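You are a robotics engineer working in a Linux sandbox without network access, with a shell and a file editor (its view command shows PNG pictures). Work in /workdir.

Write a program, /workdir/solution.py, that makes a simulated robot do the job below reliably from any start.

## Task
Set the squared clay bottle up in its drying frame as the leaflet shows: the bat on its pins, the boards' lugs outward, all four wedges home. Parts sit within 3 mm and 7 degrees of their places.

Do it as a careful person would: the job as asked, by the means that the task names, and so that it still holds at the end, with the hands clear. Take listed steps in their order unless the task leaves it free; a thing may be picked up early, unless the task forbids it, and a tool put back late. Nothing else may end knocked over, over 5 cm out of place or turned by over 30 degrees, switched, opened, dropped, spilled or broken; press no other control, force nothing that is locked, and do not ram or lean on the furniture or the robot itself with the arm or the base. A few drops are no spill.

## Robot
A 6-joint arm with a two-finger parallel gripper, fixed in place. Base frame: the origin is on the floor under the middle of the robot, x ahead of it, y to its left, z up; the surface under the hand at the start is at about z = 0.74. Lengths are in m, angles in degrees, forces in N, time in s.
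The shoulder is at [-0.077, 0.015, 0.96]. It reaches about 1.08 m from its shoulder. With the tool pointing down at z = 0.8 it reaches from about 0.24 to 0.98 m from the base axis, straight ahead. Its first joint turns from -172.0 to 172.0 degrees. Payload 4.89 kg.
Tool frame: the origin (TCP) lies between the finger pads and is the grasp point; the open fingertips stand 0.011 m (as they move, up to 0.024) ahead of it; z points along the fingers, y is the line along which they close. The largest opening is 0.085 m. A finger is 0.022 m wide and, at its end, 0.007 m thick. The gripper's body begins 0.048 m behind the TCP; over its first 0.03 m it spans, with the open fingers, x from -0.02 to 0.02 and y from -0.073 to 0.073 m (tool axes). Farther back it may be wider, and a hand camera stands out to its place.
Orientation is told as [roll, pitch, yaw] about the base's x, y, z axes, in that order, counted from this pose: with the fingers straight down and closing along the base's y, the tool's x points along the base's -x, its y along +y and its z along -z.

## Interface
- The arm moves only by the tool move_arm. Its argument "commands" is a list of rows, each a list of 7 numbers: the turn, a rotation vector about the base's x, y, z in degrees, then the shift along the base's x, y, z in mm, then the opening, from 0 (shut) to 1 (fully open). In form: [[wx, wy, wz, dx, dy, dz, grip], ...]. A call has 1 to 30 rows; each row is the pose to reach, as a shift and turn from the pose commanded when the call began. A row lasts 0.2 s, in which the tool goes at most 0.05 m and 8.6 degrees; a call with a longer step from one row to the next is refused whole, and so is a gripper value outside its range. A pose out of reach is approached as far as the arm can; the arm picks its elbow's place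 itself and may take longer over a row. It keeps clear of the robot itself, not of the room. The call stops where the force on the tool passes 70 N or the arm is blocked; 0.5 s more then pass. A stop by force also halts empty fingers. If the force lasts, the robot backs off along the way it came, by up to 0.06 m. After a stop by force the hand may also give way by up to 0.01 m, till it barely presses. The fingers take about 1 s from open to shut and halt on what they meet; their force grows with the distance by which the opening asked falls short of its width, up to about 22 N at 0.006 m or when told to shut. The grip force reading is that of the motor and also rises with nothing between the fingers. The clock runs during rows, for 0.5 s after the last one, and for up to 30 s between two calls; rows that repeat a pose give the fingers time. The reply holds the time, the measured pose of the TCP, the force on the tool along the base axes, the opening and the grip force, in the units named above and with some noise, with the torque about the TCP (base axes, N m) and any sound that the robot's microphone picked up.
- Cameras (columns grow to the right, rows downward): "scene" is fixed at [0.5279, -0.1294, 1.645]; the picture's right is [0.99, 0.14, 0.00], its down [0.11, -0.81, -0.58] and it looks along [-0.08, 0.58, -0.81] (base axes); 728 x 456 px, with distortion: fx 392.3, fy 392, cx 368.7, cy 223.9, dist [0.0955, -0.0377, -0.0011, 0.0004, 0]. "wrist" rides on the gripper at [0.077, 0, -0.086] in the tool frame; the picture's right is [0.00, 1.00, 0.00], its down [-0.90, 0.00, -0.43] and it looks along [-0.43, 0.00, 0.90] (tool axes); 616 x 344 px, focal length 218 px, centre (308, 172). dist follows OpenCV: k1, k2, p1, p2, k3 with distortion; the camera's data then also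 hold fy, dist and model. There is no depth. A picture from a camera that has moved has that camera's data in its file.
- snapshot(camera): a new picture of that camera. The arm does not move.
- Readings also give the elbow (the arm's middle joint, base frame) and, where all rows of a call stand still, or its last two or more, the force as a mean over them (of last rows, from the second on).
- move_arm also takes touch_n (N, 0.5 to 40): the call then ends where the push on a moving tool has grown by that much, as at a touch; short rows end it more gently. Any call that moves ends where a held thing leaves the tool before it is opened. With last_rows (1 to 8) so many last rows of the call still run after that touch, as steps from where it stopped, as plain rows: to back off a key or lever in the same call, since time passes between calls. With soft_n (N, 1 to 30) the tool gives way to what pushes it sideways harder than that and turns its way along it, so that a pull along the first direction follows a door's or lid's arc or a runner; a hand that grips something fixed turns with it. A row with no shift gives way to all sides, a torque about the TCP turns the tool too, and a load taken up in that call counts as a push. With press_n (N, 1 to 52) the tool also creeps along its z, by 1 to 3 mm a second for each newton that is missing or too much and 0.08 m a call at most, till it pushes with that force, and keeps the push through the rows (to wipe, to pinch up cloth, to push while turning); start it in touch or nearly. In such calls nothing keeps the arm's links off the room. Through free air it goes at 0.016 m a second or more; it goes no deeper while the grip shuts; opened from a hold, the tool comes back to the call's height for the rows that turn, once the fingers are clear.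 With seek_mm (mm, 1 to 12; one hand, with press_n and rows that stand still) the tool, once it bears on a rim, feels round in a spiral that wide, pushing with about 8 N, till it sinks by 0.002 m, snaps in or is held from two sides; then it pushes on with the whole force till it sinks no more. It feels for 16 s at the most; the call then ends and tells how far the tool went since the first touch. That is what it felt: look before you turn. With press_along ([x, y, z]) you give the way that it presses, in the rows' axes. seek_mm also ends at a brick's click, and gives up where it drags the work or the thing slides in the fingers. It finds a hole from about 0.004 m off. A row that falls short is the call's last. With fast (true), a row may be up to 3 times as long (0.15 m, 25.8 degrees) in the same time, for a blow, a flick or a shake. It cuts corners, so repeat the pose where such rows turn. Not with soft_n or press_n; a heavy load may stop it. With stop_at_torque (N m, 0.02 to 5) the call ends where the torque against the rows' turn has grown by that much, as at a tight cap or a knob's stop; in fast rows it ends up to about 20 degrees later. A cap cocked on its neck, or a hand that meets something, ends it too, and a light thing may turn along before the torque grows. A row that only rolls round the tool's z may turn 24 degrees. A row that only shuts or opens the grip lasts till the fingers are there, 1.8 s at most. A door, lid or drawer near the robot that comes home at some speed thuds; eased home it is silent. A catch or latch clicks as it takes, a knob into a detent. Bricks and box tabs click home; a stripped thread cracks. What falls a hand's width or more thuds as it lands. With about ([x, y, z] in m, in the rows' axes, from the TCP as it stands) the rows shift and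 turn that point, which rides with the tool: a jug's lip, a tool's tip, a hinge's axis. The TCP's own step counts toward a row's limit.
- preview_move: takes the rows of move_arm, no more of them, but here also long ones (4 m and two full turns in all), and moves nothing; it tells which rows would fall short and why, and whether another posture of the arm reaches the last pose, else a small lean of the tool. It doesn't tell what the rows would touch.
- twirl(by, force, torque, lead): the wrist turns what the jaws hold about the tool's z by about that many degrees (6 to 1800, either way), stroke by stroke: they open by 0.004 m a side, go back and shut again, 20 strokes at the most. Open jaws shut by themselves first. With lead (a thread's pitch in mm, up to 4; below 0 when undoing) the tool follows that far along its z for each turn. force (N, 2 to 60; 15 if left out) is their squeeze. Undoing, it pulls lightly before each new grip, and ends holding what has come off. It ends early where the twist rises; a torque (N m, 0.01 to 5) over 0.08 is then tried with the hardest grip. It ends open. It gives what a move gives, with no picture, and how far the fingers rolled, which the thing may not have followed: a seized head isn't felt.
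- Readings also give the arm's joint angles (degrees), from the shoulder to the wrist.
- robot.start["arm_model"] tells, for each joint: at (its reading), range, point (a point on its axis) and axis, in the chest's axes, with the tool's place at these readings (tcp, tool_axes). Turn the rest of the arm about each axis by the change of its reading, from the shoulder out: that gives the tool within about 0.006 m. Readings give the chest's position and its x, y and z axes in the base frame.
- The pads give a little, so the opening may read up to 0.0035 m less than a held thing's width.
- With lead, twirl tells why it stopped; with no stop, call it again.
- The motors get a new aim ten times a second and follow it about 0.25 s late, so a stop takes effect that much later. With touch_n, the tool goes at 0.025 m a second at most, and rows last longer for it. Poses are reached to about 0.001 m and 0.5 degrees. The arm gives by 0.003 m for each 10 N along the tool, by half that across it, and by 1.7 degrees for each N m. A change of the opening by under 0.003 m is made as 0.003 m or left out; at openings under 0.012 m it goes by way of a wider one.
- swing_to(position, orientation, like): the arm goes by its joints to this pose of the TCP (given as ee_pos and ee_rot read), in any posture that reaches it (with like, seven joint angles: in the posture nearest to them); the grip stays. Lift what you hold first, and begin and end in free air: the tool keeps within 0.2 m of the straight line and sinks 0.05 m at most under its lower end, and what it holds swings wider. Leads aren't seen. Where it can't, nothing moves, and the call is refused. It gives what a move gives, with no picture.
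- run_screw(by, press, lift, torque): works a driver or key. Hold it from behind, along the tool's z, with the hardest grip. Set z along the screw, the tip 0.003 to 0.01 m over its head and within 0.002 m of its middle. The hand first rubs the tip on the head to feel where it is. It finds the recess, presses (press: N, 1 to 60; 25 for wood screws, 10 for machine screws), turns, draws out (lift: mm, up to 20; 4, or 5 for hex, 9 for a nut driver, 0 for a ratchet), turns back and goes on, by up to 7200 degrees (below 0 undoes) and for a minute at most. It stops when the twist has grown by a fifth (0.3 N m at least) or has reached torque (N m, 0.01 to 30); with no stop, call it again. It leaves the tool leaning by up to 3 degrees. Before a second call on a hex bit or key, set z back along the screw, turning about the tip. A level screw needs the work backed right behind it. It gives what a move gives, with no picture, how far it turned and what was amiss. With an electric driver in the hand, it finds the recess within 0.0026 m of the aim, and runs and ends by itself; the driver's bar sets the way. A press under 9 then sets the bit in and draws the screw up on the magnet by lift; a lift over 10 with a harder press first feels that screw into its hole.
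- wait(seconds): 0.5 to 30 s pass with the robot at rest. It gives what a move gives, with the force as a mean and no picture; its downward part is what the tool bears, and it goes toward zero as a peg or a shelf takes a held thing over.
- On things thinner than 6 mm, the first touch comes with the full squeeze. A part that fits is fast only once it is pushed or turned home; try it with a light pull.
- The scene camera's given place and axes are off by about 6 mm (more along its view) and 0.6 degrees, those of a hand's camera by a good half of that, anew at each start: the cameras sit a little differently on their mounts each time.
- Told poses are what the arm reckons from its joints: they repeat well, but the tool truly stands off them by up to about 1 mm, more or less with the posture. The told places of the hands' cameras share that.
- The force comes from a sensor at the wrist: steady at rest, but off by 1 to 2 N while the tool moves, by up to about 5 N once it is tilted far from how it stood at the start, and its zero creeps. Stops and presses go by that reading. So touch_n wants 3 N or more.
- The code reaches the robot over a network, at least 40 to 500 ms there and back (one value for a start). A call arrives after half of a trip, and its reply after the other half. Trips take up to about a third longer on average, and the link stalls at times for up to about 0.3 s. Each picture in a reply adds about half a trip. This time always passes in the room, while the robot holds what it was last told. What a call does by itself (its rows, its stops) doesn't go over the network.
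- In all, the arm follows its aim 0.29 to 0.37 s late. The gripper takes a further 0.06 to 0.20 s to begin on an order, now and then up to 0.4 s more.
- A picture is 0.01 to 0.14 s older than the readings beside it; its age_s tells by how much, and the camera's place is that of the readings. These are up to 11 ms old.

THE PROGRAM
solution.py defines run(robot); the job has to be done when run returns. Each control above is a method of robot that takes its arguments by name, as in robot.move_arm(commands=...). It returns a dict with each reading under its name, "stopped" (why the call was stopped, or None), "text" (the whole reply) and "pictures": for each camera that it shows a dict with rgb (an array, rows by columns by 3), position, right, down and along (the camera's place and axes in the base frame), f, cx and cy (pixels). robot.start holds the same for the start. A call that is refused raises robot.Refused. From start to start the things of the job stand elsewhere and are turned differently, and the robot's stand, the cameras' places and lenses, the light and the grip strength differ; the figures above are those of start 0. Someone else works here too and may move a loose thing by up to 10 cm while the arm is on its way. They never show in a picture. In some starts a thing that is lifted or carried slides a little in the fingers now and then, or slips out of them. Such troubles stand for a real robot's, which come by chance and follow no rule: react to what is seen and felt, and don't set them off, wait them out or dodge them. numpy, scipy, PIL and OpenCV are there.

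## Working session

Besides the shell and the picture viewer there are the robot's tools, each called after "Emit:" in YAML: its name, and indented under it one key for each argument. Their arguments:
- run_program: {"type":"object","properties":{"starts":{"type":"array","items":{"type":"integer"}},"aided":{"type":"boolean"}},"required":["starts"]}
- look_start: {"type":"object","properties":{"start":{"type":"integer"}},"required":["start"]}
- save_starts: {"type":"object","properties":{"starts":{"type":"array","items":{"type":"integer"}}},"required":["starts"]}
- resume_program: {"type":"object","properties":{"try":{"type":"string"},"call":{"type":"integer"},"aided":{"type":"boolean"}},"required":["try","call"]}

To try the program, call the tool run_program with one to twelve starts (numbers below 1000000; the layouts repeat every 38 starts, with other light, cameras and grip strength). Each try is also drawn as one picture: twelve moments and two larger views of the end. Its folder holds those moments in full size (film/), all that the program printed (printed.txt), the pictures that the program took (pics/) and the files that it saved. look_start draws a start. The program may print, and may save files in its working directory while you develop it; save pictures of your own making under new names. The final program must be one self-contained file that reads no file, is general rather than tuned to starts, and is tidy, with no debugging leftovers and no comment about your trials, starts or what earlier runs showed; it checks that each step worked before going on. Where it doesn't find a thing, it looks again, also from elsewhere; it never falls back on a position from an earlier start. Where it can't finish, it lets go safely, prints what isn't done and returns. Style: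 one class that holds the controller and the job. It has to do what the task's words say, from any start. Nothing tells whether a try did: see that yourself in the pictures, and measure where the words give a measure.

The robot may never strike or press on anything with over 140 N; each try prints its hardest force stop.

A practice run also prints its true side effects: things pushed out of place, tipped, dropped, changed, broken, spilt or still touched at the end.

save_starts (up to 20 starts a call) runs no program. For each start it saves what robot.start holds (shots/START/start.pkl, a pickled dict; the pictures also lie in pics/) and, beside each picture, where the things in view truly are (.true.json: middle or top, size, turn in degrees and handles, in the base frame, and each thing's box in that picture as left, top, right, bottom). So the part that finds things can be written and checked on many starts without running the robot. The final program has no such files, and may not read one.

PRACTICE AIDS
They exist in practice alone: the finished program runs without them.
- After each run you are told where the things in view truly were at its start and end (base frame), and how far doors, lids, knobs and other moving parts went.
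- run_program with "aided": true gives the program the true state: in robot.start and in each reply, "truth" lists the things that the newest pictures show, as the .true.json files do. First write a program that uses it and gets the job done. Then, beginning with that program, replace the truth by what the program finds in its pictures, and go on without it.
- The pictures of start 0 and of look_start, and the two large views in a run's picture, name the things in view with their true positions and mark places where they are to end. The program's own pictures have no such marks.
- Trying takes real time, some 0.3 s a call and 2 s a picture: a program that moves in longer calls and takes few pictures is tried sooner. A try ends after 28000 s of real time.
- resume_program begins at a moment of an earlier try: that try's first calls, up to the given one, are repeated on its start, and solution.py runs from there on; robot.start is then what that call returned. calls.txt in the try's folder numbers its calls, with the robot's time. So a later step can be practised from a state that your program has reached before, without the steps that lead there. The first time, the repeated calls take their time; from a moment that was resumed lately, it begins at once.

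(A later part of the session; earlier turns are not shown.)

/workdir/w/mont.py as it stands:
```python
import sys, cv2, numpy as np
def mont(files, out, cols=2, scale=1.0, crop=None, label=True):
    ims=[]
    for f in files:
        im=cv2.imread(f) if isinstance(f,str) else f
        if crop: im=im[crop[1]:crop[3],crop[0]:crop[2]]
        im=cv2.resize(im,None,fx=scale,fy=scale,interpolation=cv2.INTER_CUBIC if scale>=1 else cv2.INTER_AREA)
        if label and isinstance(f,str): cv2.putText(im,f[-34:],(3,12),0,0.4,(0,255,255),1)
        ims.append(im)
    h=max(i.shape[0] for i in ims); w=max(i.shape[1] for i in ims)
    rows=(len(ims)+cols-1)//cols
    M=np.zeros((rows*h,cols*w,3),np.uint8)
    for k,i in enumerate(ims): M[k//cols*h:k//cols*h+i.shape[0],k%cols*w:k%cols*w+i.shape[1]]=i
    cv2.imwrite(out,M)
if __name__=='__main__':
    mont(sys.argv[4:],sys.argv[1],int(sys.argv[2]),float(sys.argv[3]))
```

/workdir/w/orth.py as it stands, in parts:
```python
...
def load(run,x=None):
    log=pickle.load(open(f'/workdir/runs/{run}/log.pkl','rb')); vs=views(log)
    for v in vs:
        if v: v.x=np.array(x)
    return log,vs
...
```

View /workdir/w/m2.png

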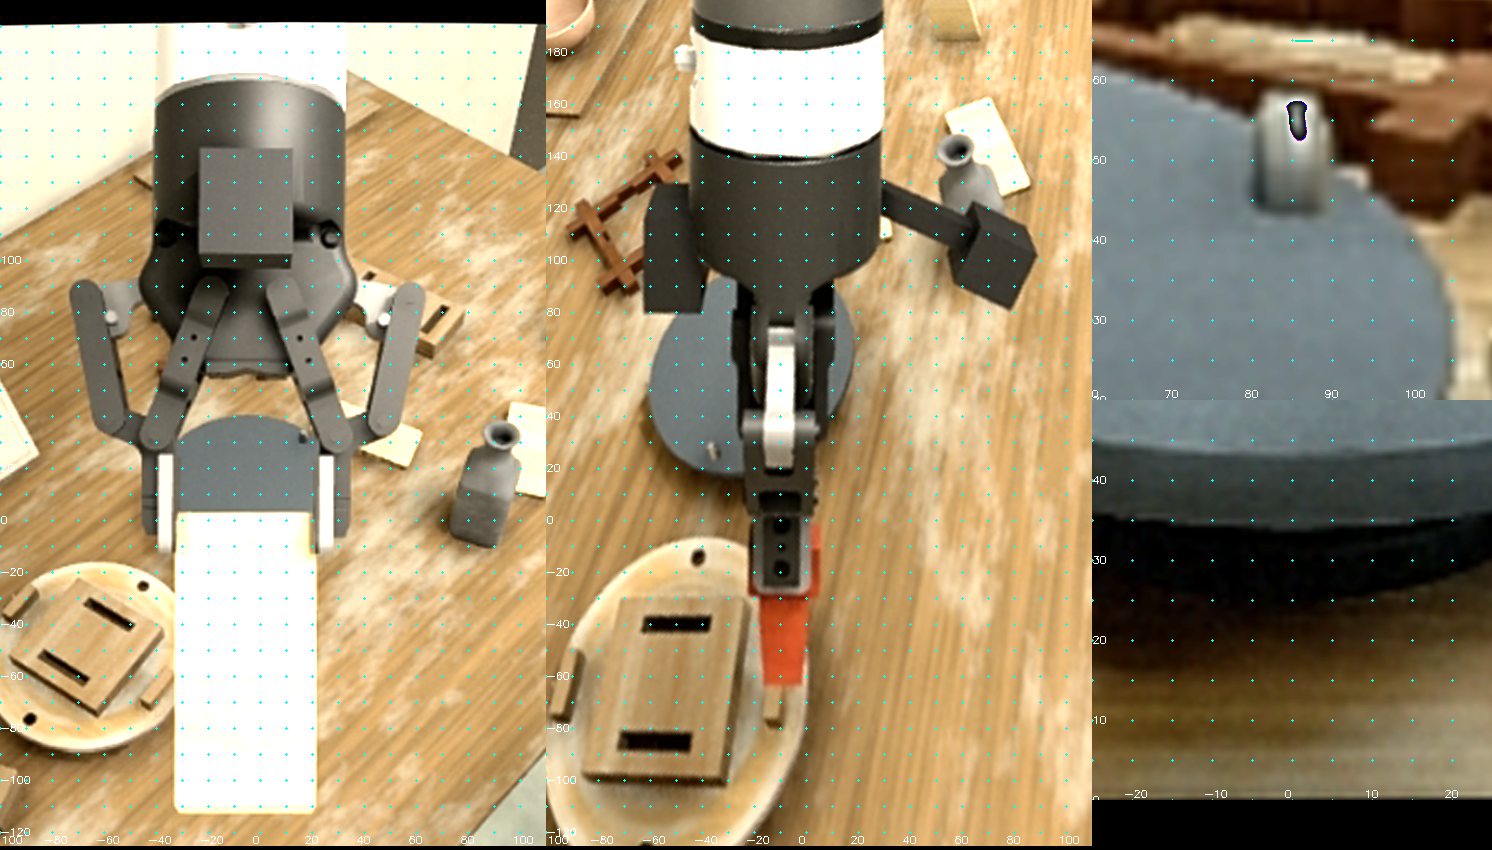

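```bash
cd /workdir
python3 - <<'E'
import sys; sys.path.insert(0,'/workdir/w')
import cv2,numpy as np,pickle
from mont import mont
ims=[]
src=[pickle.load(open(f'/workdir/shots/{s}/start.pkl','rb'))['pictures']['wrist']['rgb'] for s in (5,17,30,19)]
log=pickle.load(open('/workdir/runs/005_start22/log.pkl','rb')); src+=[log[25]['pic']['rgb'],log[28]['pic']['rgb']]
for rgb in src:
    L=np.log(cv2.GaussianBlur(rgb.astype(np.float32),(0,0),1.0)+6)
    m=np.median(L[:190].reshape(-1,3),0)
    lum=L[...,1]-m[1]; rg=L[...,0]-L[...,1]; gb=L[...,1]-L[...,2]
    A=np.c_[rg[:190].ravel(),gb[:190].ravel()]
    print(np.exp(m).round(),np.percentile(A,[5,25,50,75,95],axis=0).T.round(2).tolist())
    rg=rg-np.median(rg[:190]); gb=gb-np.median(gb[:190])
    f=lambda a:cv2.applyColorMap(np.clip(a*127+128,0,255).astype(np.uint8),cv2.COLORMAP_TURBO)
    ims+=[rgb[...,::-1],f(lum/1.0),f(rg/0.4),f((gb*0.55-rg)/0.25)]
mont([i[:300,60:560] for i in ims],'/workdir/w/m1.png',4,0.9)
E
```

```text
[133. 106.  68.] [[0.01, 0.18, 0.23, 0.24, 0.28], [0.15, 0.33, 0.42, 0.47, 0.52]]
[176. 154. 121.] [[-0.09, 0.07, 0.12, 0.16, 0.19], [-0.01, 0.19, 0.26, 0.34, 0.42]]
[108. 106.  90.] [[-0.16, -0.15, -0.0, 0.07, 0.09], [-0.03, 0.01, 0.13, 0.25, 0.3]]
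[131. 108.  78.] [[-0.02, 0.07, 0.18, 0.21, 0.24], [0.09, 0.15, 0.31, 0.39, 0.43]]
[115. 101.  72.] [[-0.0, 0.09, 0.13, 0.17, 0.2], [0.16, 0.24, 0.32, 0.39, 0.46]]
[108.  95.  72.] [[-0.06, 0.0, 0.1, 0.16, 0.21], [0.05, 0.12, 0.26, 0.37, 0.47]]
```

View /workdir/w/m1.png

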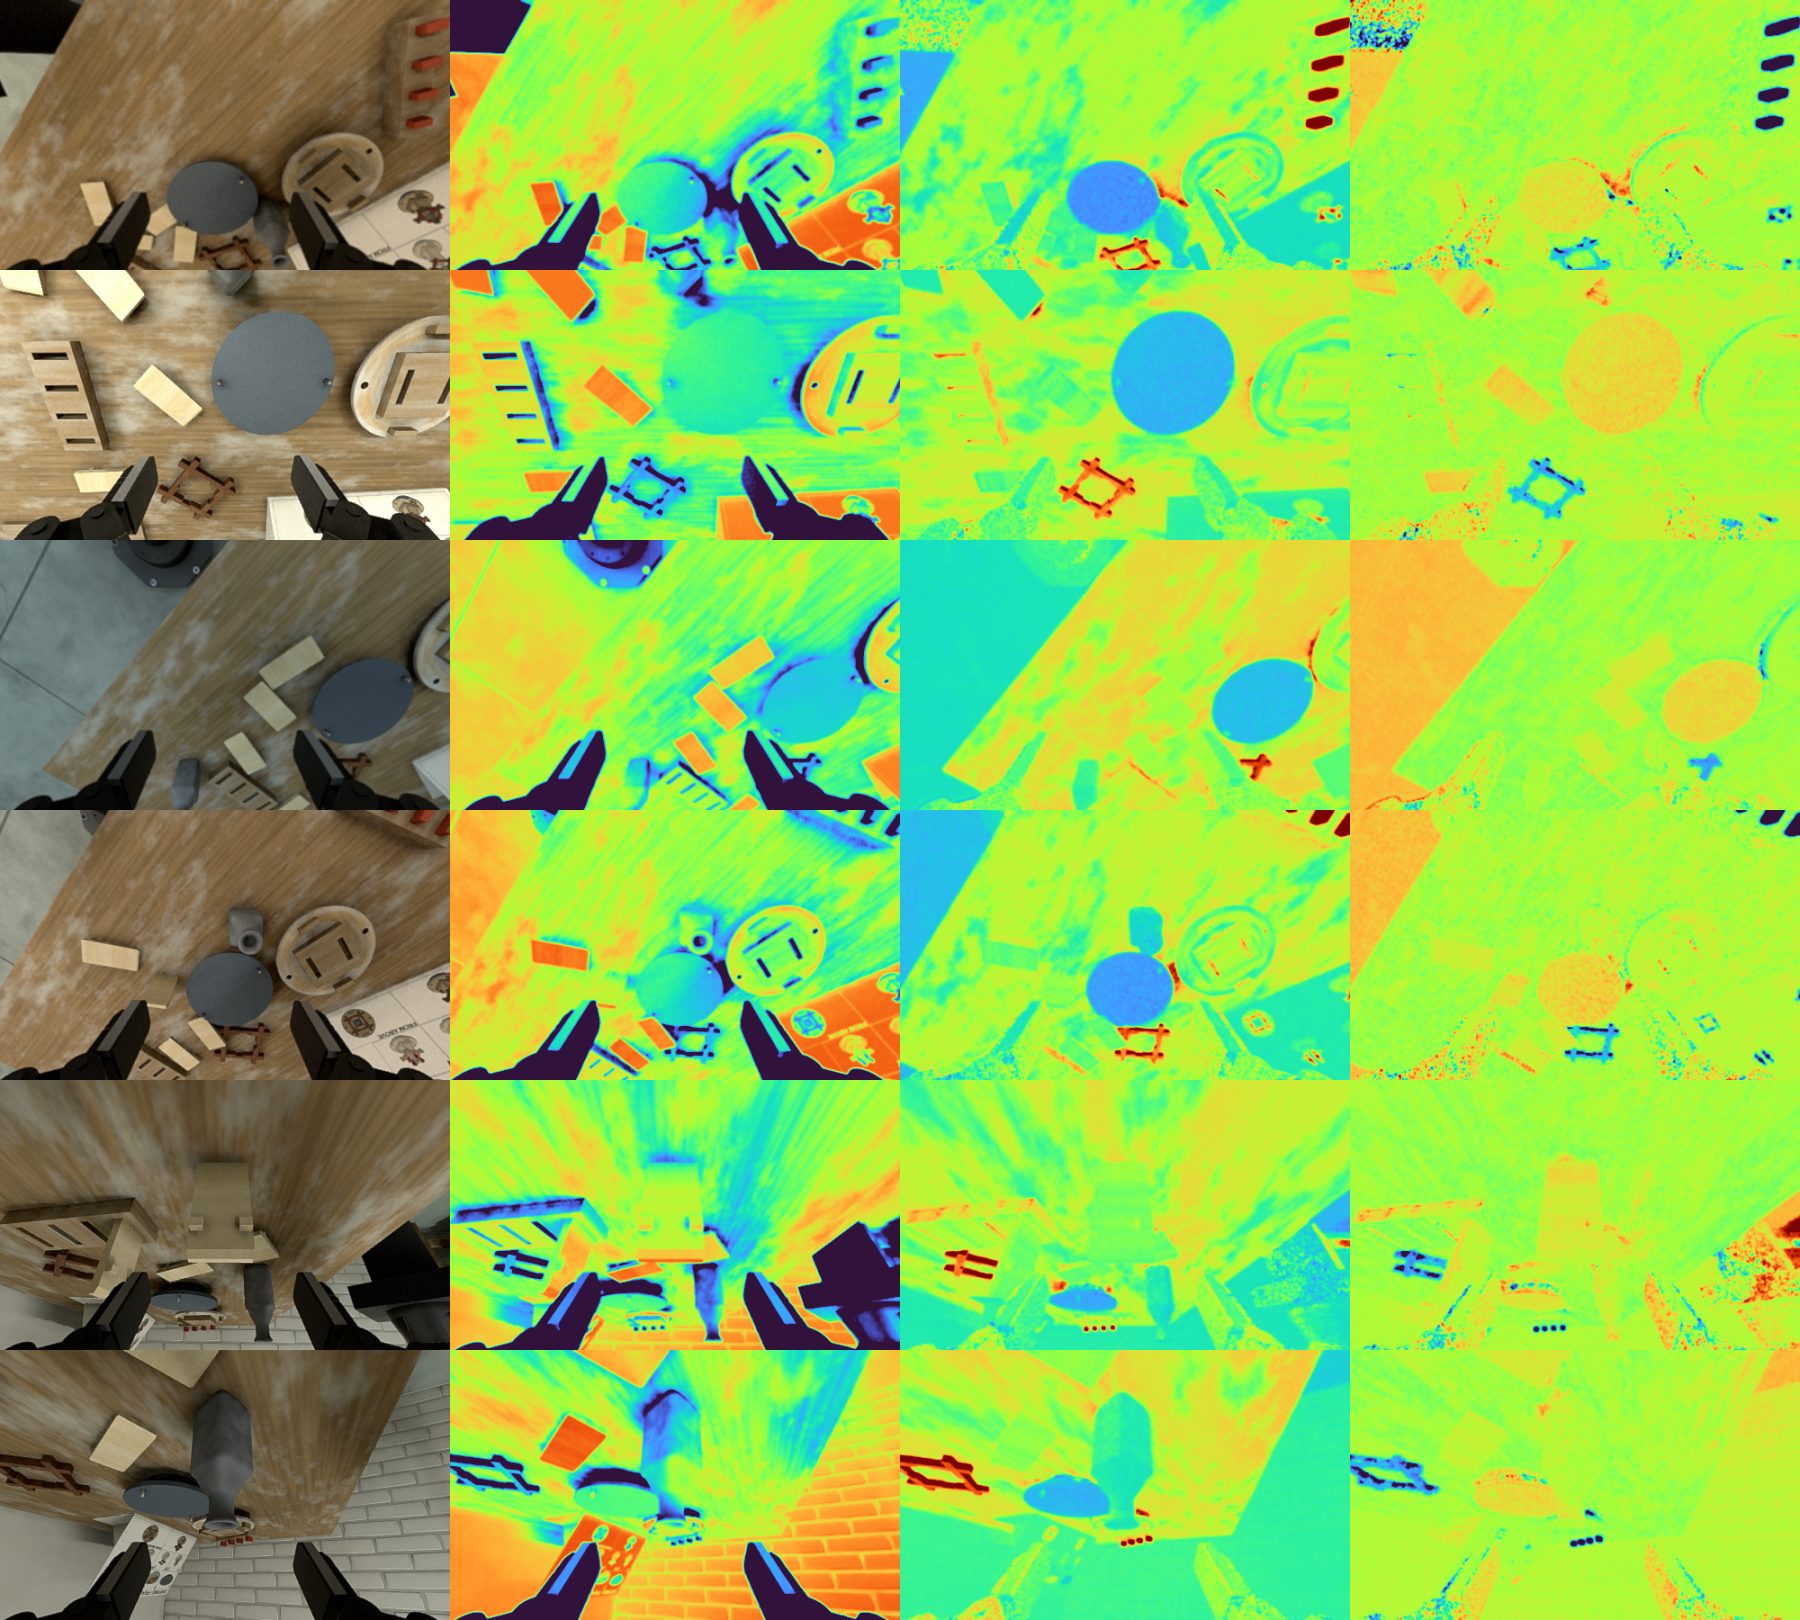

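```bash
cd /workdir; ls -la . w runs shots | head -120
```

```text
.:
total 40
drwxr-xr-x  7 agent agent 4096 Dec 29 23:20 .
drwxr-xr-x 22 root  root  4096 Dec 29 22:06 ..
drwxr-xr-x  2 agent agent 4096 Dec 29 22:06 pics
drwxr-xr-x  7 agent agent 4096 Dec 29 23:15 runs
drwxr-xr-x 40 agent agent 4096 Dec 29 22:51 shots
-rw-r--r--  1 agent agent 6200 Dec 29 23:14 solution.py
drwxr-xr-x  3 agent agent 4096 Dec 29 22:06 start0
drwxr-xr-x  2 agent agent 4096 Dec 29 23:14 w

runs:
total 28
drwxr-xr-x 7 agent agent 4096 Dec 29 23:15 .
drwxr-xr-x 7 agent agent 4096 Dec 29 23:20 ..
drwxr-xr-x 3 agent agent 4096 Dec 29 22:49 002_start1
drwxr-xr-x 4 agent agent 4096 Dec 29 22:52 004_start10
drwxr-xr-x 4 agent agent 4096 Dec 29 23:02 005_start22
drwxr-xr-x 4 agent agent 4096 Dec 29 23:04 006_start22
drwxr-xr-x 4 agent agent 4096 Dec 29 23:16 007_start22

shots:
total 160
drwxr-xr-x 40 agent agent 4096 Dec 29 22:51 .
drwxr-xr-x  7 agent agent 4096 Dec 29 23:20 ..
drwxr-xr-x  3 agent agent 4096 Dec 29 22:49 0
drwxr-xr-x  3 agent agent 4096 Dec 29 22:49 1
drwxr-xr-x  3 agent agent 4096 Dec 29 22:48 10
drwxr-xr-x  3 agent agent 4096 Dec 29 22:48 11
drwxr-xr-x  3 agent agent 4096 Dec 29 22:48 12
drwxr-xr-x  3 agent agent 4096 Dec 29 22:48 13
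drwxr-xr-x  3 agent agent 4096 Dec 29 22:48 14
drwxr-xr-x  3 agent agent 4096 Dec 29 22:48 15
drwxr-xr-x  3 agent agent 4096 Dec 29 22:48 16
drwxr-xr-x  3 agent agent 4096 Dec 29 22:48 17
drwxr-xr-x  3 agent agent 4096 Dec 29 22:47 18
drwxr-xr-x  3 agent agent 4096 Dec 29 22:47 19
drwxr-xr-x  3 agent agent 4096 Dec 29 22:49 2
drwxr-xr-x  3 agent agent 4096 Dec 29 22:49 20
drwxr-xr-x  3 agent agent 4096 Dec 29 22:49 21
drwxr-xr-x  3 agent agent 4096 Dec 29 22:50 22
drwxr-xr-x  3 agent agent 4096 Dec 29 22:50 23
drwxr-xr-x  3 agent agent 4096 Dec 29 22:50 24
drwxr-xr-x  3 agent agent 4096 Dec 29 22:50 25
drwxr-xr-x  3 agent agent 4096 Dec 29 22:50 26
drwxr-xr-x  3 agent agent 4096 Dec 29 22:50 27
drwxr-xr-x  3 agent agent 4096 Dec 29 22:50 28
drwxr-xr-x  3 agent agent 4096 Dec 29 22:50 29
drwxr-xr-x  3 agent agent 4096 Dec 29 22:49 3
drwxr-xr-x  3 agent agent 4096 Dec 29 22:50 30
drwxr-xr-x  3 agent agent 4096 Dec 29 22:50 31
drwxr-xr-x  3 agent agent 4096 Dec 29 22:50 32
drwxr-xr-x  3 agent agent 4096 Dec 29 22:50 33
drwxr-xr-x  3 agent agent 4096 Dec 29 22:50 34
drwxr-xr-x  3 agent agent 4096 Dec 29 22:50 35
drwxr-xr-x  3 agent agent 4096 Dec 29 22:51 36
drwxr-xr-x  3 agent agent 4096 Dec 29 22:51 37
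drwxr-xr-x  3 agent agent 4096 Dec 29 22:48 4
drwxr-xr-x  3 agent agent 4096 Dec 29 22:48 5
drwxr-xr-x  3 agent agent 4096 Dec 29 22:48 6
drwxr-xr-x  3 agent agent 4096 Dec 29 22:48 7
drwxr-xr-x  3 agent agent 4096 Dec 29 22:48 8
drwxr-xr-x  3 agent agent 4096 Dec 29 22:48 9

w:
total 7608
drwxr-xr-x 2 agent agent    4096 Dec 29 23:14 .
drwxr-xr-x 7 agent agent    4096 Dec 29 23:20 ..
-rw-r--r-- 1 agent agent    4144 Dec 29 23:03 base.py
-rw-r--r-- 1 agent agent    4018 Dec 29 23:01 cal.py
-rw-r--r-- 1 agent agent 4464205 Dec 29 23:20 m1.png
-rw-r--r-- 1 agent agent 1460002 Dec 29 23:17 m2.png
-rw-r--r-- 1 agent agent 1812949 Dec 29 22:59 m3.png
-rw-r--r-- 1 agent agent    4964 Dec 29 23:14 meas.py
-rw-r--r-- 1 agent agent     816 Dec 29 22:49 mont.py
-rw-r--r-- 1 agent agent    1216 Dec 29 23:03 orth.py
-rw-r--r-- 1 agent agent     688 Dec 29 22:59 show.py
-rw-r--r-- 1 agent agent     708 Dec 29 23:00 t1.py
-rw-r--r-- 1 agent agent     801 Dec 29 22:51 tab.py
```

```bash
cd /workdir; for f in w/base.py w/cal.py w/orth.py w/meas.py w/mont.py w/show.py w/tab.py; do echo "#### $f"; cat $f; done
```

```text
#### w/base.py
import numpy as np, time, pickle, json
from scipy.spatial.transform import Rotation as Rot
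np.set_printoptions(precision=4,suppress=True,linewidth=150)
R0=np.diag([-1.,1.,-1.])
def rpy2R(r): return Rot.from_euler('xyz',r,degrees=True).as_matrix()@R0
def R2rpy(R): return Rot.from_matrix(R@R0).as_euler('xyz',degrees=True)
def rv(v): return Rot.from_rotvec(v,degrees=True).as_matrix()
def Rz(a): return rv([0,0,a])
CAM=np.array([0.077,0,-0.086])
def ik(p,R):
    z=R[:,2]; W=np.array(p)-0.242*z-[0.06,0,0.96]
    rho=np.hypot(W[0],W[1]); j1=np.arctan2(W[1],W[0])-np.arcsin(0.134/rho)
    u=np.array([np.cos(j1),np.sin(j1),0]); v=np.array([-u[1],u[0],0])
    n=np.cross(z,v); n/=np.linalg.norm(n)
    w1=W-0.1*n; a,b=w1@u,w1[2]; d=np.hypot(a,b)
    c=(d*d-0.425**2-0.392**2)/(2*0.425*0.392)
    if abs(c)>1: return None
    j4=np.arccos(c); j2=np.arctan2(a,b)-np.arctan2(0.392*np.sin(j4),0.425+0.392*c)
    th=np.arctan2(n@u,n[2]); j5=j2+j4+np.pi/2-th
    j6=np.arccos(z@v); j7=np.arctan2(n@R[:,1],-n@R[:,0])
    return np.degrees([j1,j2,0,j4,j5,j6,j7])
class Arm:
    def __init__(s,robot):
        s.robot=robot; s.last=robot.start
        s.p=np.array(s.last['ee_pos'],float); s.R=rpy2R(s.last['ee_rot']); s.g=1.0
        s.log=[]
    def sync(s):
        s.p=np.array(s.last['ee_pos'],float); s.R=rpy2R(s.last['ee_rot'])
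    def go(s,p=None,R=None,g=None,step=0.04,ang=8,hold=1,**kw):
        p=s.p if p is None else np.array(p,float); R=s.R if R is None else R; g=s.g if g is None else g
        w=Rot.from_matrix(R@s.R.T).as_rotvec(degrees=True); d=p-s.p
        n=int(max(1,np.ceil(np.linalg.norm(d)/step),np.ceil(np.linalg.norm(w)/ang)))
        while n>0:
            m=min(n,28)
            rows=[list(w*k/n)+list(1000*d*k/n)+[g] for k in range(1,m+1)]
            if m==n: rows+=[rows[-1]]*min(hold,30-m)
            s.last=s.robot.move_arm(commands=[[float(x) for x in r] for r in rows],**kw)
            s.g=g
            if s.last['stopped']:
                print('stopped',s.last['stopped'],s.last['ee_pos'],s.last['force']); s.sync(); return s.last
            s.p=s.p+d*m/n; s.R=rv(w*m/n)@s.R
            d=d*(n-m)/n; w=w*(n-m)/n; n-=m
        return s.last
    def exact(s,p,R,n=2):
        for i in range(n):
            d=np.array(p)-s.last['ee_pos']; w=Rot.from_matrix(R@rpy2R(s.last['ee_rot']).T).as_rotvec(degrees=True)
            print('  err',(d*1e3).round(2),w.round(2))
            s.last=s.robot.move_arm(commands=[[*map(float,w),*map(float,d*1e3),s.g]]*2)
        d=np.array(p)-s.last['ee_pos']; w=Rot.from_matrix(R@rpy2R(s.last['ee_rot']).T).as_rotvec(degrees=True)
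        print('  err',(d*1e3).round(2),w.round(2)); s.p=np.array(p,float); s.R=R
    def show(s,tag=''):
        r=s.last; print(tag,'t',r['t'],'p',r['ee_pos'],r['ee_rot'],'F',r['force'],'T',r['torque'],'w',r['grip_width'],r['grip_force'],r['stopped'])
    def touch(s,d,n=4,step=0.002):
        d=np.array(d); m=int(min(30,np.ceil(np.linalg.norm(d)/step)))
        s.last=s.robot.move_arm(commands=[[0,0,0,*map(float,d*1e3*k/m),s.g] for k in range(1,m+1)],touch_n=n); s.sync(); s.show('touch')
    def travel(s,p,R,zsafe=0.98):
        q=ik(p,R)
        if q is None or abs(q[6])>172: print('unreachable',p,R2rpy(R),q); return False
        if s.p[2]<zsafe: s.go([s.p[0],s.p[1],zsafe],hold=0)
        up=np.array([p[0],p[1],max(p[2],zsafe)])
        if ik(up,R) is None: up=np.array(p)
        q0=s.last['joint angles']
        if abs(q[6]-q0[6])>100:
            s.go((s.p+up)/2,s.R@rv([0,0,(q[6]-q0[6])/2]),hold=0)
        s.go(up,R,hold=0); s.go(p,R); return True
    def snap(s,cam='wrist',name=None):
        r=s.robot.snapshot(camera=cam)
        s.log.append(dict(name=name,cam=cam,pic=r['pictures'][cam],read={k:v for k,v in s.last.items() if k not in('pictures',)},truth=r.get('truth'),p=s.p.copy(),R=s.R.copy()))
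        return r
    def view(s,target,dist,az,tilt,off=12):
        R=Rz(az)@rv([0,-(tilt-25.5+off),0])@R0
        ray=Rz(az)@np.array([np.sin(np.radians(tilt)),0,-np.cos(np.radians(tilt))])
        c=np.array(target)-dist*ray
        return c-R@CAM,R
    def save(s,fn='log.pkl'):
        pickle.dump(s.log,open(fn,'wb'))
#### w/cal.py
import sys; sys.path.insert(0,'/workdir/w')
from base import *
import cv2
from scipy.optimize import least_squares
_a=np.radians(25.5)
MOUNT=np.array([[0,1,0],[-np.cos(_a),0,-np.sin(_a)],[-np.sin(_a),0,np.cos(_a)]]).T
class V:
    def __init__(s,e,mode='ee',off=None):
        w=e['pic']; s.rgb=w['rgb']; s.name=e['name']
        s.Rt=rpy2R(e['read']['ee_rot']); s.pt=np.array(e['read']['ee_pos'])
        C=np.c_[w['right'],w['down'],w['along']]; C=Rot.from_matrix(C).as_matrix()
        s.Rc=C@MOUNT.T; s.pc=np.array(w['position'])
        s.x=np.zeros(8)
    def pose(s,x=None):
        x=s.x if x is None else x
        return s.Rt@MOUNT@rv(x[:3]), s.pt+s.Rt@(CAM+x[3:6]*1e-3), 218.3*(1+x[7]*1e-2)
    def proj(s,P,x=None):
        R,c,f=s.pose(x); q=(np.asarray(P,float)-c)@R
        return q[...,:2]/q[...,2:]*f+[307.5,171.5]
    def ray(s,uv,x=None):
        R,c,f=s.pose(x); uv=np.asarray(uv,float)
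        return c,np.concatenate([(uv-[307.5,171.5])/f,np.ones(uv.shape[:-1]+(1,))],-1)@R.T
    def plane(s,uv,z,x=None):
        c,d=s.ray(uv,x); return c+d*((z-c[2])/d[...,2:])
def views(log,mode='cam'):
    vs=[V(e) if e['cam']=='wrist' else None for e in log]; W=[v for v in vs if v]
    if mode=='cam':
        dR=Rot.from_matrix([v.Rc@v.Rt.T for v in W]).mean().as_matrix()
        for v in W: v.Rt=dR.T@v.Rc
        dp=np.mean([v.pc-v.Rt@CAM-v.pt for v in W],0)
        print('dp',dp*1e3,np.std([v.pc-v.Rt@CAM-v.pt for v in W],0)*1e3)
        for v in W: v.pt=v.pc-v.Rt@CAM-dp
    return vs
MASK=np.ones((344,616),np.uint8); MASK[196:,:250]=0; MASK[196:,366:]=0; MASK[305:]=0
def ortho(v,x,org,size,res):
    gx,gy=np.meshgrid(org[0]+np.arange(size[0])*res,org[1]+np.arange(size[1])*res)
    P=np.stack([gx,gy,np.full_like(gx,0.74+x[6]*1e-3)],-1)
    R,c,f=v.pose(x); q=(P-c)@R
    uv=v.proj(P,x).astype(np.float32)
    g=np.log(v.rgb.astype(np.float32)[...,1:].mean(2)+8)
    o=cv2.remap(g,uv[...,0],uv[...,1],cv2.INTER_CUBIC,borderMode=cv2.BORDER_REPLICATE)
    m=cv2.remap(MASK,uv[...,0],uv[...,1],cv2.INTER_NEAREST)*(q[...,2]>0.02)*(np.linalg.norm(P-c,axis=-1)<1.7*(c[2]-0.74))
    o=cv2.GaussianBlur(o,(0,0),1.0)-cv2.GaussianBlur(o,(0,0),5)
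    o=o/np.sqrt(cv2.GaussianBlur(o*o,(0,0),8)+1e-4)
    return np.clip(128+45*o,0,255).astype(np.uint8),cv2.erode(m.astype(np.uint8),np.ones((25,25)))
def calibrate(W,x=None,res=0.0012,free=8,verbose=True):
    x=np.zeros(8) if x is None else x
    cs=np.array([v.pose()[1][:2] for v in W]); org=cs.min(0)-0.35; size=((cs.max(0)+0.35-org)/res).astype(int)
    for it in range(3):
        O=[ortho(v,x,org,size,res) for v in W]; M=[]
        for i in range(len(W)):
            pts=cv2.goodFeaturesToTrack(O[i][0],300,0.05,12,mask=O[i][1],blockSize=15)
            if pts is None: continue
            for j in range(i+1,len(W)):
                p=pts[O[j][1][pts[:,0,1].astype(int),pts[:,0,0].astype(int)]>0]
                if len(p)<10: continue
                q,ok,err=cv2.calcOpticalFlowPyrLK(O[i][0],O[j][0],p,None,winSize=(25,25),maxLevel=1 if it==0 else 0)
                k=(ok[:,0]>0)&(err[:,0]<20)
                if k.sum()<8: continue
                to=lambda a,v:v.proj(np.c_[org+a[k,0]*res,np.full(k.sum(),0.74+x[6]*1e-3)],x)
                M.append((i,j,to(p,W[i]),to(q,W[j])))
        def f(y):
            z=0.74+y[6]*1e-3
            r=[(W[i].plane(a,z,y)-W[j].plane(b,z,y))[:,:2].ravel()*1e3 for i,j,a,b in M]
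            return np.r_[np.concatenate(r),y[7]*(1000 if free<8 else 0.1)]
        o=least_squares(f,x,loss='cauchy',f_scale=1.0 if it==0 else 0.3); x=o.x
        if verbose: print(it,len(M),len(o.fun)//2,x,'med',np.median(abs(o.fun)))
    for v in W: v.x=x
    return x,M
if __name__=='__main__':
    log=pickle.load(open(sys.argv[1],'rb'))
    for mode in ('ee','cam'):
        W=[v for v in views(log,mode) if v and not v.name.startswith('leaf')]
        for free in (7,8):
            t=time.time(); x,M=calibrate(W,free=free); print(mode,time.time()-t)
    pickle.dump(x,open(sys.argv[1].replace('log.pkl','x.pkl'),'wb'))
#### w/orth.py
import sys; sys.path.insert(0,'/workdir/w')
from cal import *
from mont import mont
def load(run,x=None):
    log=pickle.load(open(f'/workdir/runs/{run}/log.pkl','rb')); vs=views(log)
    for v in vs:
        if v: v.x=np.array(x)
    return log,vs
X22=[0.0083,0.0371,-0.0588,-1.1533,0.4767,5.3777,-0.246,0]
def plane_view(v,o,ax,ay,rx,ry,s=5,gain=1.4,grid=10,lab=''):
    gx,gy=np.meshgrid(np.arange(rx[0],rx[1],1/s),np.arange(ry[1],ry[0],-1/s))
    P=np.array(o)+gx[...,None]*1e-3*np.array(ax)+gy[...,None]*1e-3*np.array(ay)
    uv=v.proj(P).astype(np.float32)
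    im=np.clip(cv2.remap(v.rgb[...,::-1].copy(),uv[...,0],uv[...,1],cv2.INTER_CUBIC)*gain,0,255).astype(np.uint8)
    for a in range(int(np.ceil(rx[0]/grid))*grid,rx[1],grid):
        for b in range(int(np.ceil(ry[0]/grid))*grid,ry[1],grid):
            cv2.circle(im,(int((a-rx[0])*s),int((ry[1]-b)*s)),1,(255,255,0),-1)
        if a%(2*grid)==0: cv2.putText(im,str(a),(int((a-rx[0])*s)-8,im.shape[0]-3),0,0.35,(255,255,255),1)
    for b in range(int(np.ceil(ry[0]/grid))*grid,ry[1],grid):
        if b%(2*grid)==0: cv2.putText(im,str(b),(0,int((ry[1]-b)*s)+3),0,0.35,(255,255,255),1)
    cv2.putText(im,lab,(30,12),0,0.45,(0,255,255),1)
    return im
#### w/meas.py
import sys; sys.path.insert(0,'/workdir/w')
from orth import *
from scipy.ndimage import gaussian_filter1d
def loop(P): P=np.array(P,float); return [np.array([P[i],P[(i+1)%len(P)]]) for i in range(len(P))]
def rect(x0,x1,y0,y1,z): return loop([[x0,y0,z],[x1,y0,z],[x1,y1,z],[x0,y1,z]])
def circ(r,z,x=0,y=0,n=48): a=np.arange(n)*2*np.pi/n; r=r*(1+(np.pi/n)**2/3); return loop(np.c_[x+r*np.cos(a),y+r*np.sin(a),np.full(n,z)])
def measure(vs,build,p0,pose,free,rs=(5,3,2,1.5,1.5),draw=None,vis=None):
    names=list(p0); p=dict(p0); p.update(X=pose[0]*1e3,Y=pose[1]*1e3,Z=pose[2]*1e3,yaw=pose[3])
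    def world(p):
        return (np.array(build(p))@Rz(p['yaw']).T+[p['X'],p['Y'],p['Z']])*1e-3
    for r in rs:
        S=world(p); obs=[]
        for v in vs:
            uv=v.proj(S); L=np.linalg.norm(uv[:,1]-uv[:,0],axis=1)
            idx=np.concatenate([np.full(max(1,int(l/3)),i) for i,l in enumerate(L)]); t=np.concatenate([(np.arange(max(1,int(l/3)))+.5)/max(1,int(l/3)) for l in L])
            P=S[idx,0]+(S[idx,1]-S[idx,0])*t[:,None]; u=v.proj(P); tt=(uv[idx,1]-uv[idx,0])/L[idx,None]; n=tt[:,::-1]*[1,-1]
            ok=(u[:,0]>4)&(u[:,0]<611)&(u[:,1]>4)&(u[:,1]<340); ok[ok]&=MASK[u[ok,1].astype(int),u[ok,0].astype(int)]>0
            if vis: ok&=vis(p,idx,(v.pose()[1]*1e3-[p['X'],p['Y'],p['Z']])@Rz(p['yaw']))
            idx,t,u,n,tt=idx[ok],t[ok],u[ok],n[ok],tt[ok]
            if len(u)==0: continue
            s=np.arange(-r-2,r+2.01,0.25)
            im=v.rgb.astype(np.float32)
            prof=sum(cv2.remap(im,*(u[:,None]+s[:,None]*n[:,None]+k*tt[:,None]).astype(np.float32).transpose(2,0,1),cv2.INTER_CUBIC) for k in (-1,0,1))/3
            g=np.linalg.norm(gaussian_filter1d(prof,2.4,axis=1,order=1),axis=2)*4
            gw=g*np.exp(-.5*(s/r)**2); pk=(g[:,1:-1]>g[:,:-2])&(g[:,1:-1]>=g[:,2:])&(abs(s[1:-1])<=r)
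            k=np.argmax(gw[:,1:-1]*pk,1)+1; i=np.arange(len(k)); a,b,c=g[i,k-1],g[i,k],g[i,k+1]
            d=s[k]+0.25*0.5*(a-c)/(a-2*b+c-1e-9); ok=pk.any(1)&(b>4)
            obs.append((v,idx[ok],t[ok],(u+d[:,None]*n)[ok],n[ok],np.minimum(1,b[ok]/12)))
        def f(x):
            S=world({**p,**dict(zip(free,x))})
            return np.concatenate([((v.proj(S[i,0]+(S[i,1]-S[i,0])*t[:,None])-u)*n).sum(1)*w for v,i,t,u,n,w in obs]+[(x-[p[k] for k in free])*0.05])
        o=least_squares(f,np.array([p[k] for k in free],float),loss='cauchy',f_scale=r/5,diff_step=1e-6); p.update(zip(free,o.x))
    print({k:round(float(p[k]),2) for k in free},'n',len(o.fun),'med',np.median(abs(o.fun)).round(3))
    if draw:
        ims=[]
        for v,i,t,u,n,w in obs:
            uv=v.proj(world(p)); lo=np.maximum(uv.min((0,1))-10,0).astype(int); hi=np.minimum(uv.max((0,1))+10,[616,344]).astype(int); sc=520/max(hi-lo)
            im=cv2.resize(np.clip(v.rgb[lo[1]:hi[1],lo[0]:hi[0],::-1]*1.4,0,255).astype(np.uint8),None,fx=sc,fy=sc,interpolation=cv2.INTER_CUBIC)
            for a,b in (uv-lo+.5)*sc-.5: cv2.line(im,tuple((a*16).astype(int)),tuple((b*16).astype(int)),(0,255,0),1,cv2.LINE_AA,4)
            ims.append(im)
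        draw+=ims
    return p
if __name__=='__main__':
    log,vs=load('005_start22',X22); D=[np.zeros((9,9,3),np.uint8)]
    P=['X','Y','Z','yaw']
    bat=lambda p:rect(-p['a'],p['a'],-p['a2'],p['a2'],0)+rect(p['s0'],p['s1'],-p['sl'],p['sl'],0)+rect(-p['s1'],-p['s0'],-p['sl'],p['sl'],0)+circ(p['r'],p['zd'])+circ(p['rh'],p['zh'],p['xh'],n=12)+circ(p['rh'],p['zh'],-p['xh'],n=12)+rect(-p['hx'],p['hx'],p['h0'],p['h1'],p['hz'])+rect(-p['hx'],p['hx'],-p['h1'],-p['h0'],p['hz'])
    p0=dict(a=50.5,a2=50.5,s0=28.5,s1=39.3,sl=27.6,r=100,zd=-18,rh=5.8,zh=-18,xh=85,hx=20,h0=76,h1=88,hz=0)
    measure(vs[4:11],bat,p0,(0.291,0.631,0.797,-34),P+list(p0),draw=D); del D[3:]
    def col(p):
        i,o,h,n,d=[p[k] for k in ('i','o','h','n','d')]
        q=[[i,-i],[i,-n],[d,-n],[d,n],[i,n]]; w=[[o,-i],[o,i],[h,i],[h,o],[o,o],[o,h],[i,h],[i,o]][1:]+[]
        rot=lambda q:np.concatenate([np.c_[q,np.zeros(len(q))]@Rz(90*k).T for k in range(4)])
        return loop(rot(q))+loop(rot(w))
    p0=dict(i=39.5,o=53.5,h=74,n=10.2,d=45)
    measure(vs[18:21],col,p0,(0.737,0.518,0.756,-83),P+list(p0),draw=D); del D[4:]
    rack=lambda p:rect(-p['a'],p['a'],-p['b'],p['b'],0)+sum([rect(-p['sl'],p['sl'],y*p['pitch']+p['y0']-p['sw'],y*p['pitch']+p['y0']+p['sw'],0) for y in (-.5,.5,1.5)],[])
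    p0=dict(a=38,b=100,sl=27.6,sw=5.4,pitch=52,y0=0)
    measure(vs[21:23],rack,p0,(0.79,0.319,0.766,-35),P+list(p0),draw=D,rs=(9,6,3,2,1.5))
    heads=lambda p:sum([rect(-p['a'],p['a'],y*p['pitch']-p['b'],y*p['pitch']+p['b'],0) for y in (-1.5,-.5,.5,1.5)],[])
    p0=dict(a=14,b=6.5,pitch=48)
    measure(vs[11:15],heads,p0,(0.177,0.774,0.804,-19),P+list(p0),draw=D,rs=(3,2,1.5)); del D[8:]
    for v,uv in ((vs[15],[[196,67],[402,104]]),(vs[16],[[189,91],[401,121]]),(vs[17],[[255,47],[256,202]])):
        print([np.round(v.plane(uv,z)[:,:2],4).tolist() for z in (0.79,0.80,0.81)])
    mont(D[1:],'/workdir/w/m1.png',4,0.85)
#### w/mont.py
import sys, cv2, numpy as np
def mont(files, out, cols=2, scale=1.0, crop=None, label=True):
    ims=[]
    for f in files:
        im=cv2.imread(f) if isinstance(f,str) else f
        if crop: im=im[crop[1]:crop[3],crop[0]:crop[2]]
        im=cv2.resize(im,None,fx=scale,fy=scale,interpolation=cv2.INTER_CUBIC if scale>=1 else cv2.INTER_AREA)
        if label and isinstance(f,str): cv2.putText(im,f[-34:],(3,12),0,0.4,(0,255,255),1)
        ims.append(im)
    h=max(i.shape[0] for i in ims); w=max(i.shape[1] for i in ims)
    rows=(len(ims)+cols-1)//cols
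    M=np.zeros((rows*h,cols*w,3),np.uint8)
    for k,i in enumerate(ims): M[k//cols*h:k//cols*h+i.shape[0],k%cols*w:k%cols*w+i.shape[1]]=i
    cv2.imwrite(out,M)
if __name__=='__main__':
    mont(sys.argv[4:],sys.argv[1],int(sys.argv[2]),float(sys.argv[3]))
#### w/show.py
import sys,pickle,cv2,numpy as np
sys.path.insert(0,'/workdir/w')
from mont import mont
def show(log,names,out,cols,scale,crop=None,rot=False,gain=1.0):
    ims=[]
    for i,e in enumerate(log):
        if e['name'] and any(e['name'].startswith(n) for n in names):
            im=e['pic']['rgb'][:,:,::-1].copy()
            if crop: im=im[crop[1]:crop[3],crop[0]:crop[2]].copy()
            if rot: im=cv2.rotate(im,cv2.ROTATE_180)
            im=np.clip(im*gain,0,255).astype(np.uint8)
            im=cv2.resize(im,None,fx=scale,fy=scale,interpolation=cv2.INTER_CUBIC)
            cv2.putText(im,f"{i} {e['name']}",(3,14),0,0.5,(0,255,255),1); ims.append(im)
    mont(ims,out,cols,1.0)
#### w/tab.py
import json,pickle
for s in range(38):
    T={}
    for c in ('scene','wrist'):
        for t in json.load(open(f'shots/{s}/pics/000_{c}.true.json'))['things']:
            T[(t['name'],tuple(t['centre']))]=t
    d=pickle.load(open(f'shots/{s}/start.pkl','rb'))
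    sh={'slotted bat':'bat','squared clay bottle':'bot','wooden collar':'col','drying board':'B','wedge rack':'wr'}
    o=[]
    w=0
    for t in T.values():
        if t['name']=='red wedge': w+=1; continue
        n=sh.get(t['name'],t['name'])
        if n=='B': o.append('B(%d,%d,%d y%d t%d)'%(*[round(1000*x) for x in t['centre']],t['yaw'],t['tilt']))
        else: o.append('%s(%d,%d y%d)'%(n,*[round(1000*x) for x in t['centre'][:2]],t['yaw']))
    print(s,'ee',[round(x,2) for x in d['ee_pos']],round(d['ee_rot'][2]),' '.join(o),w)
```

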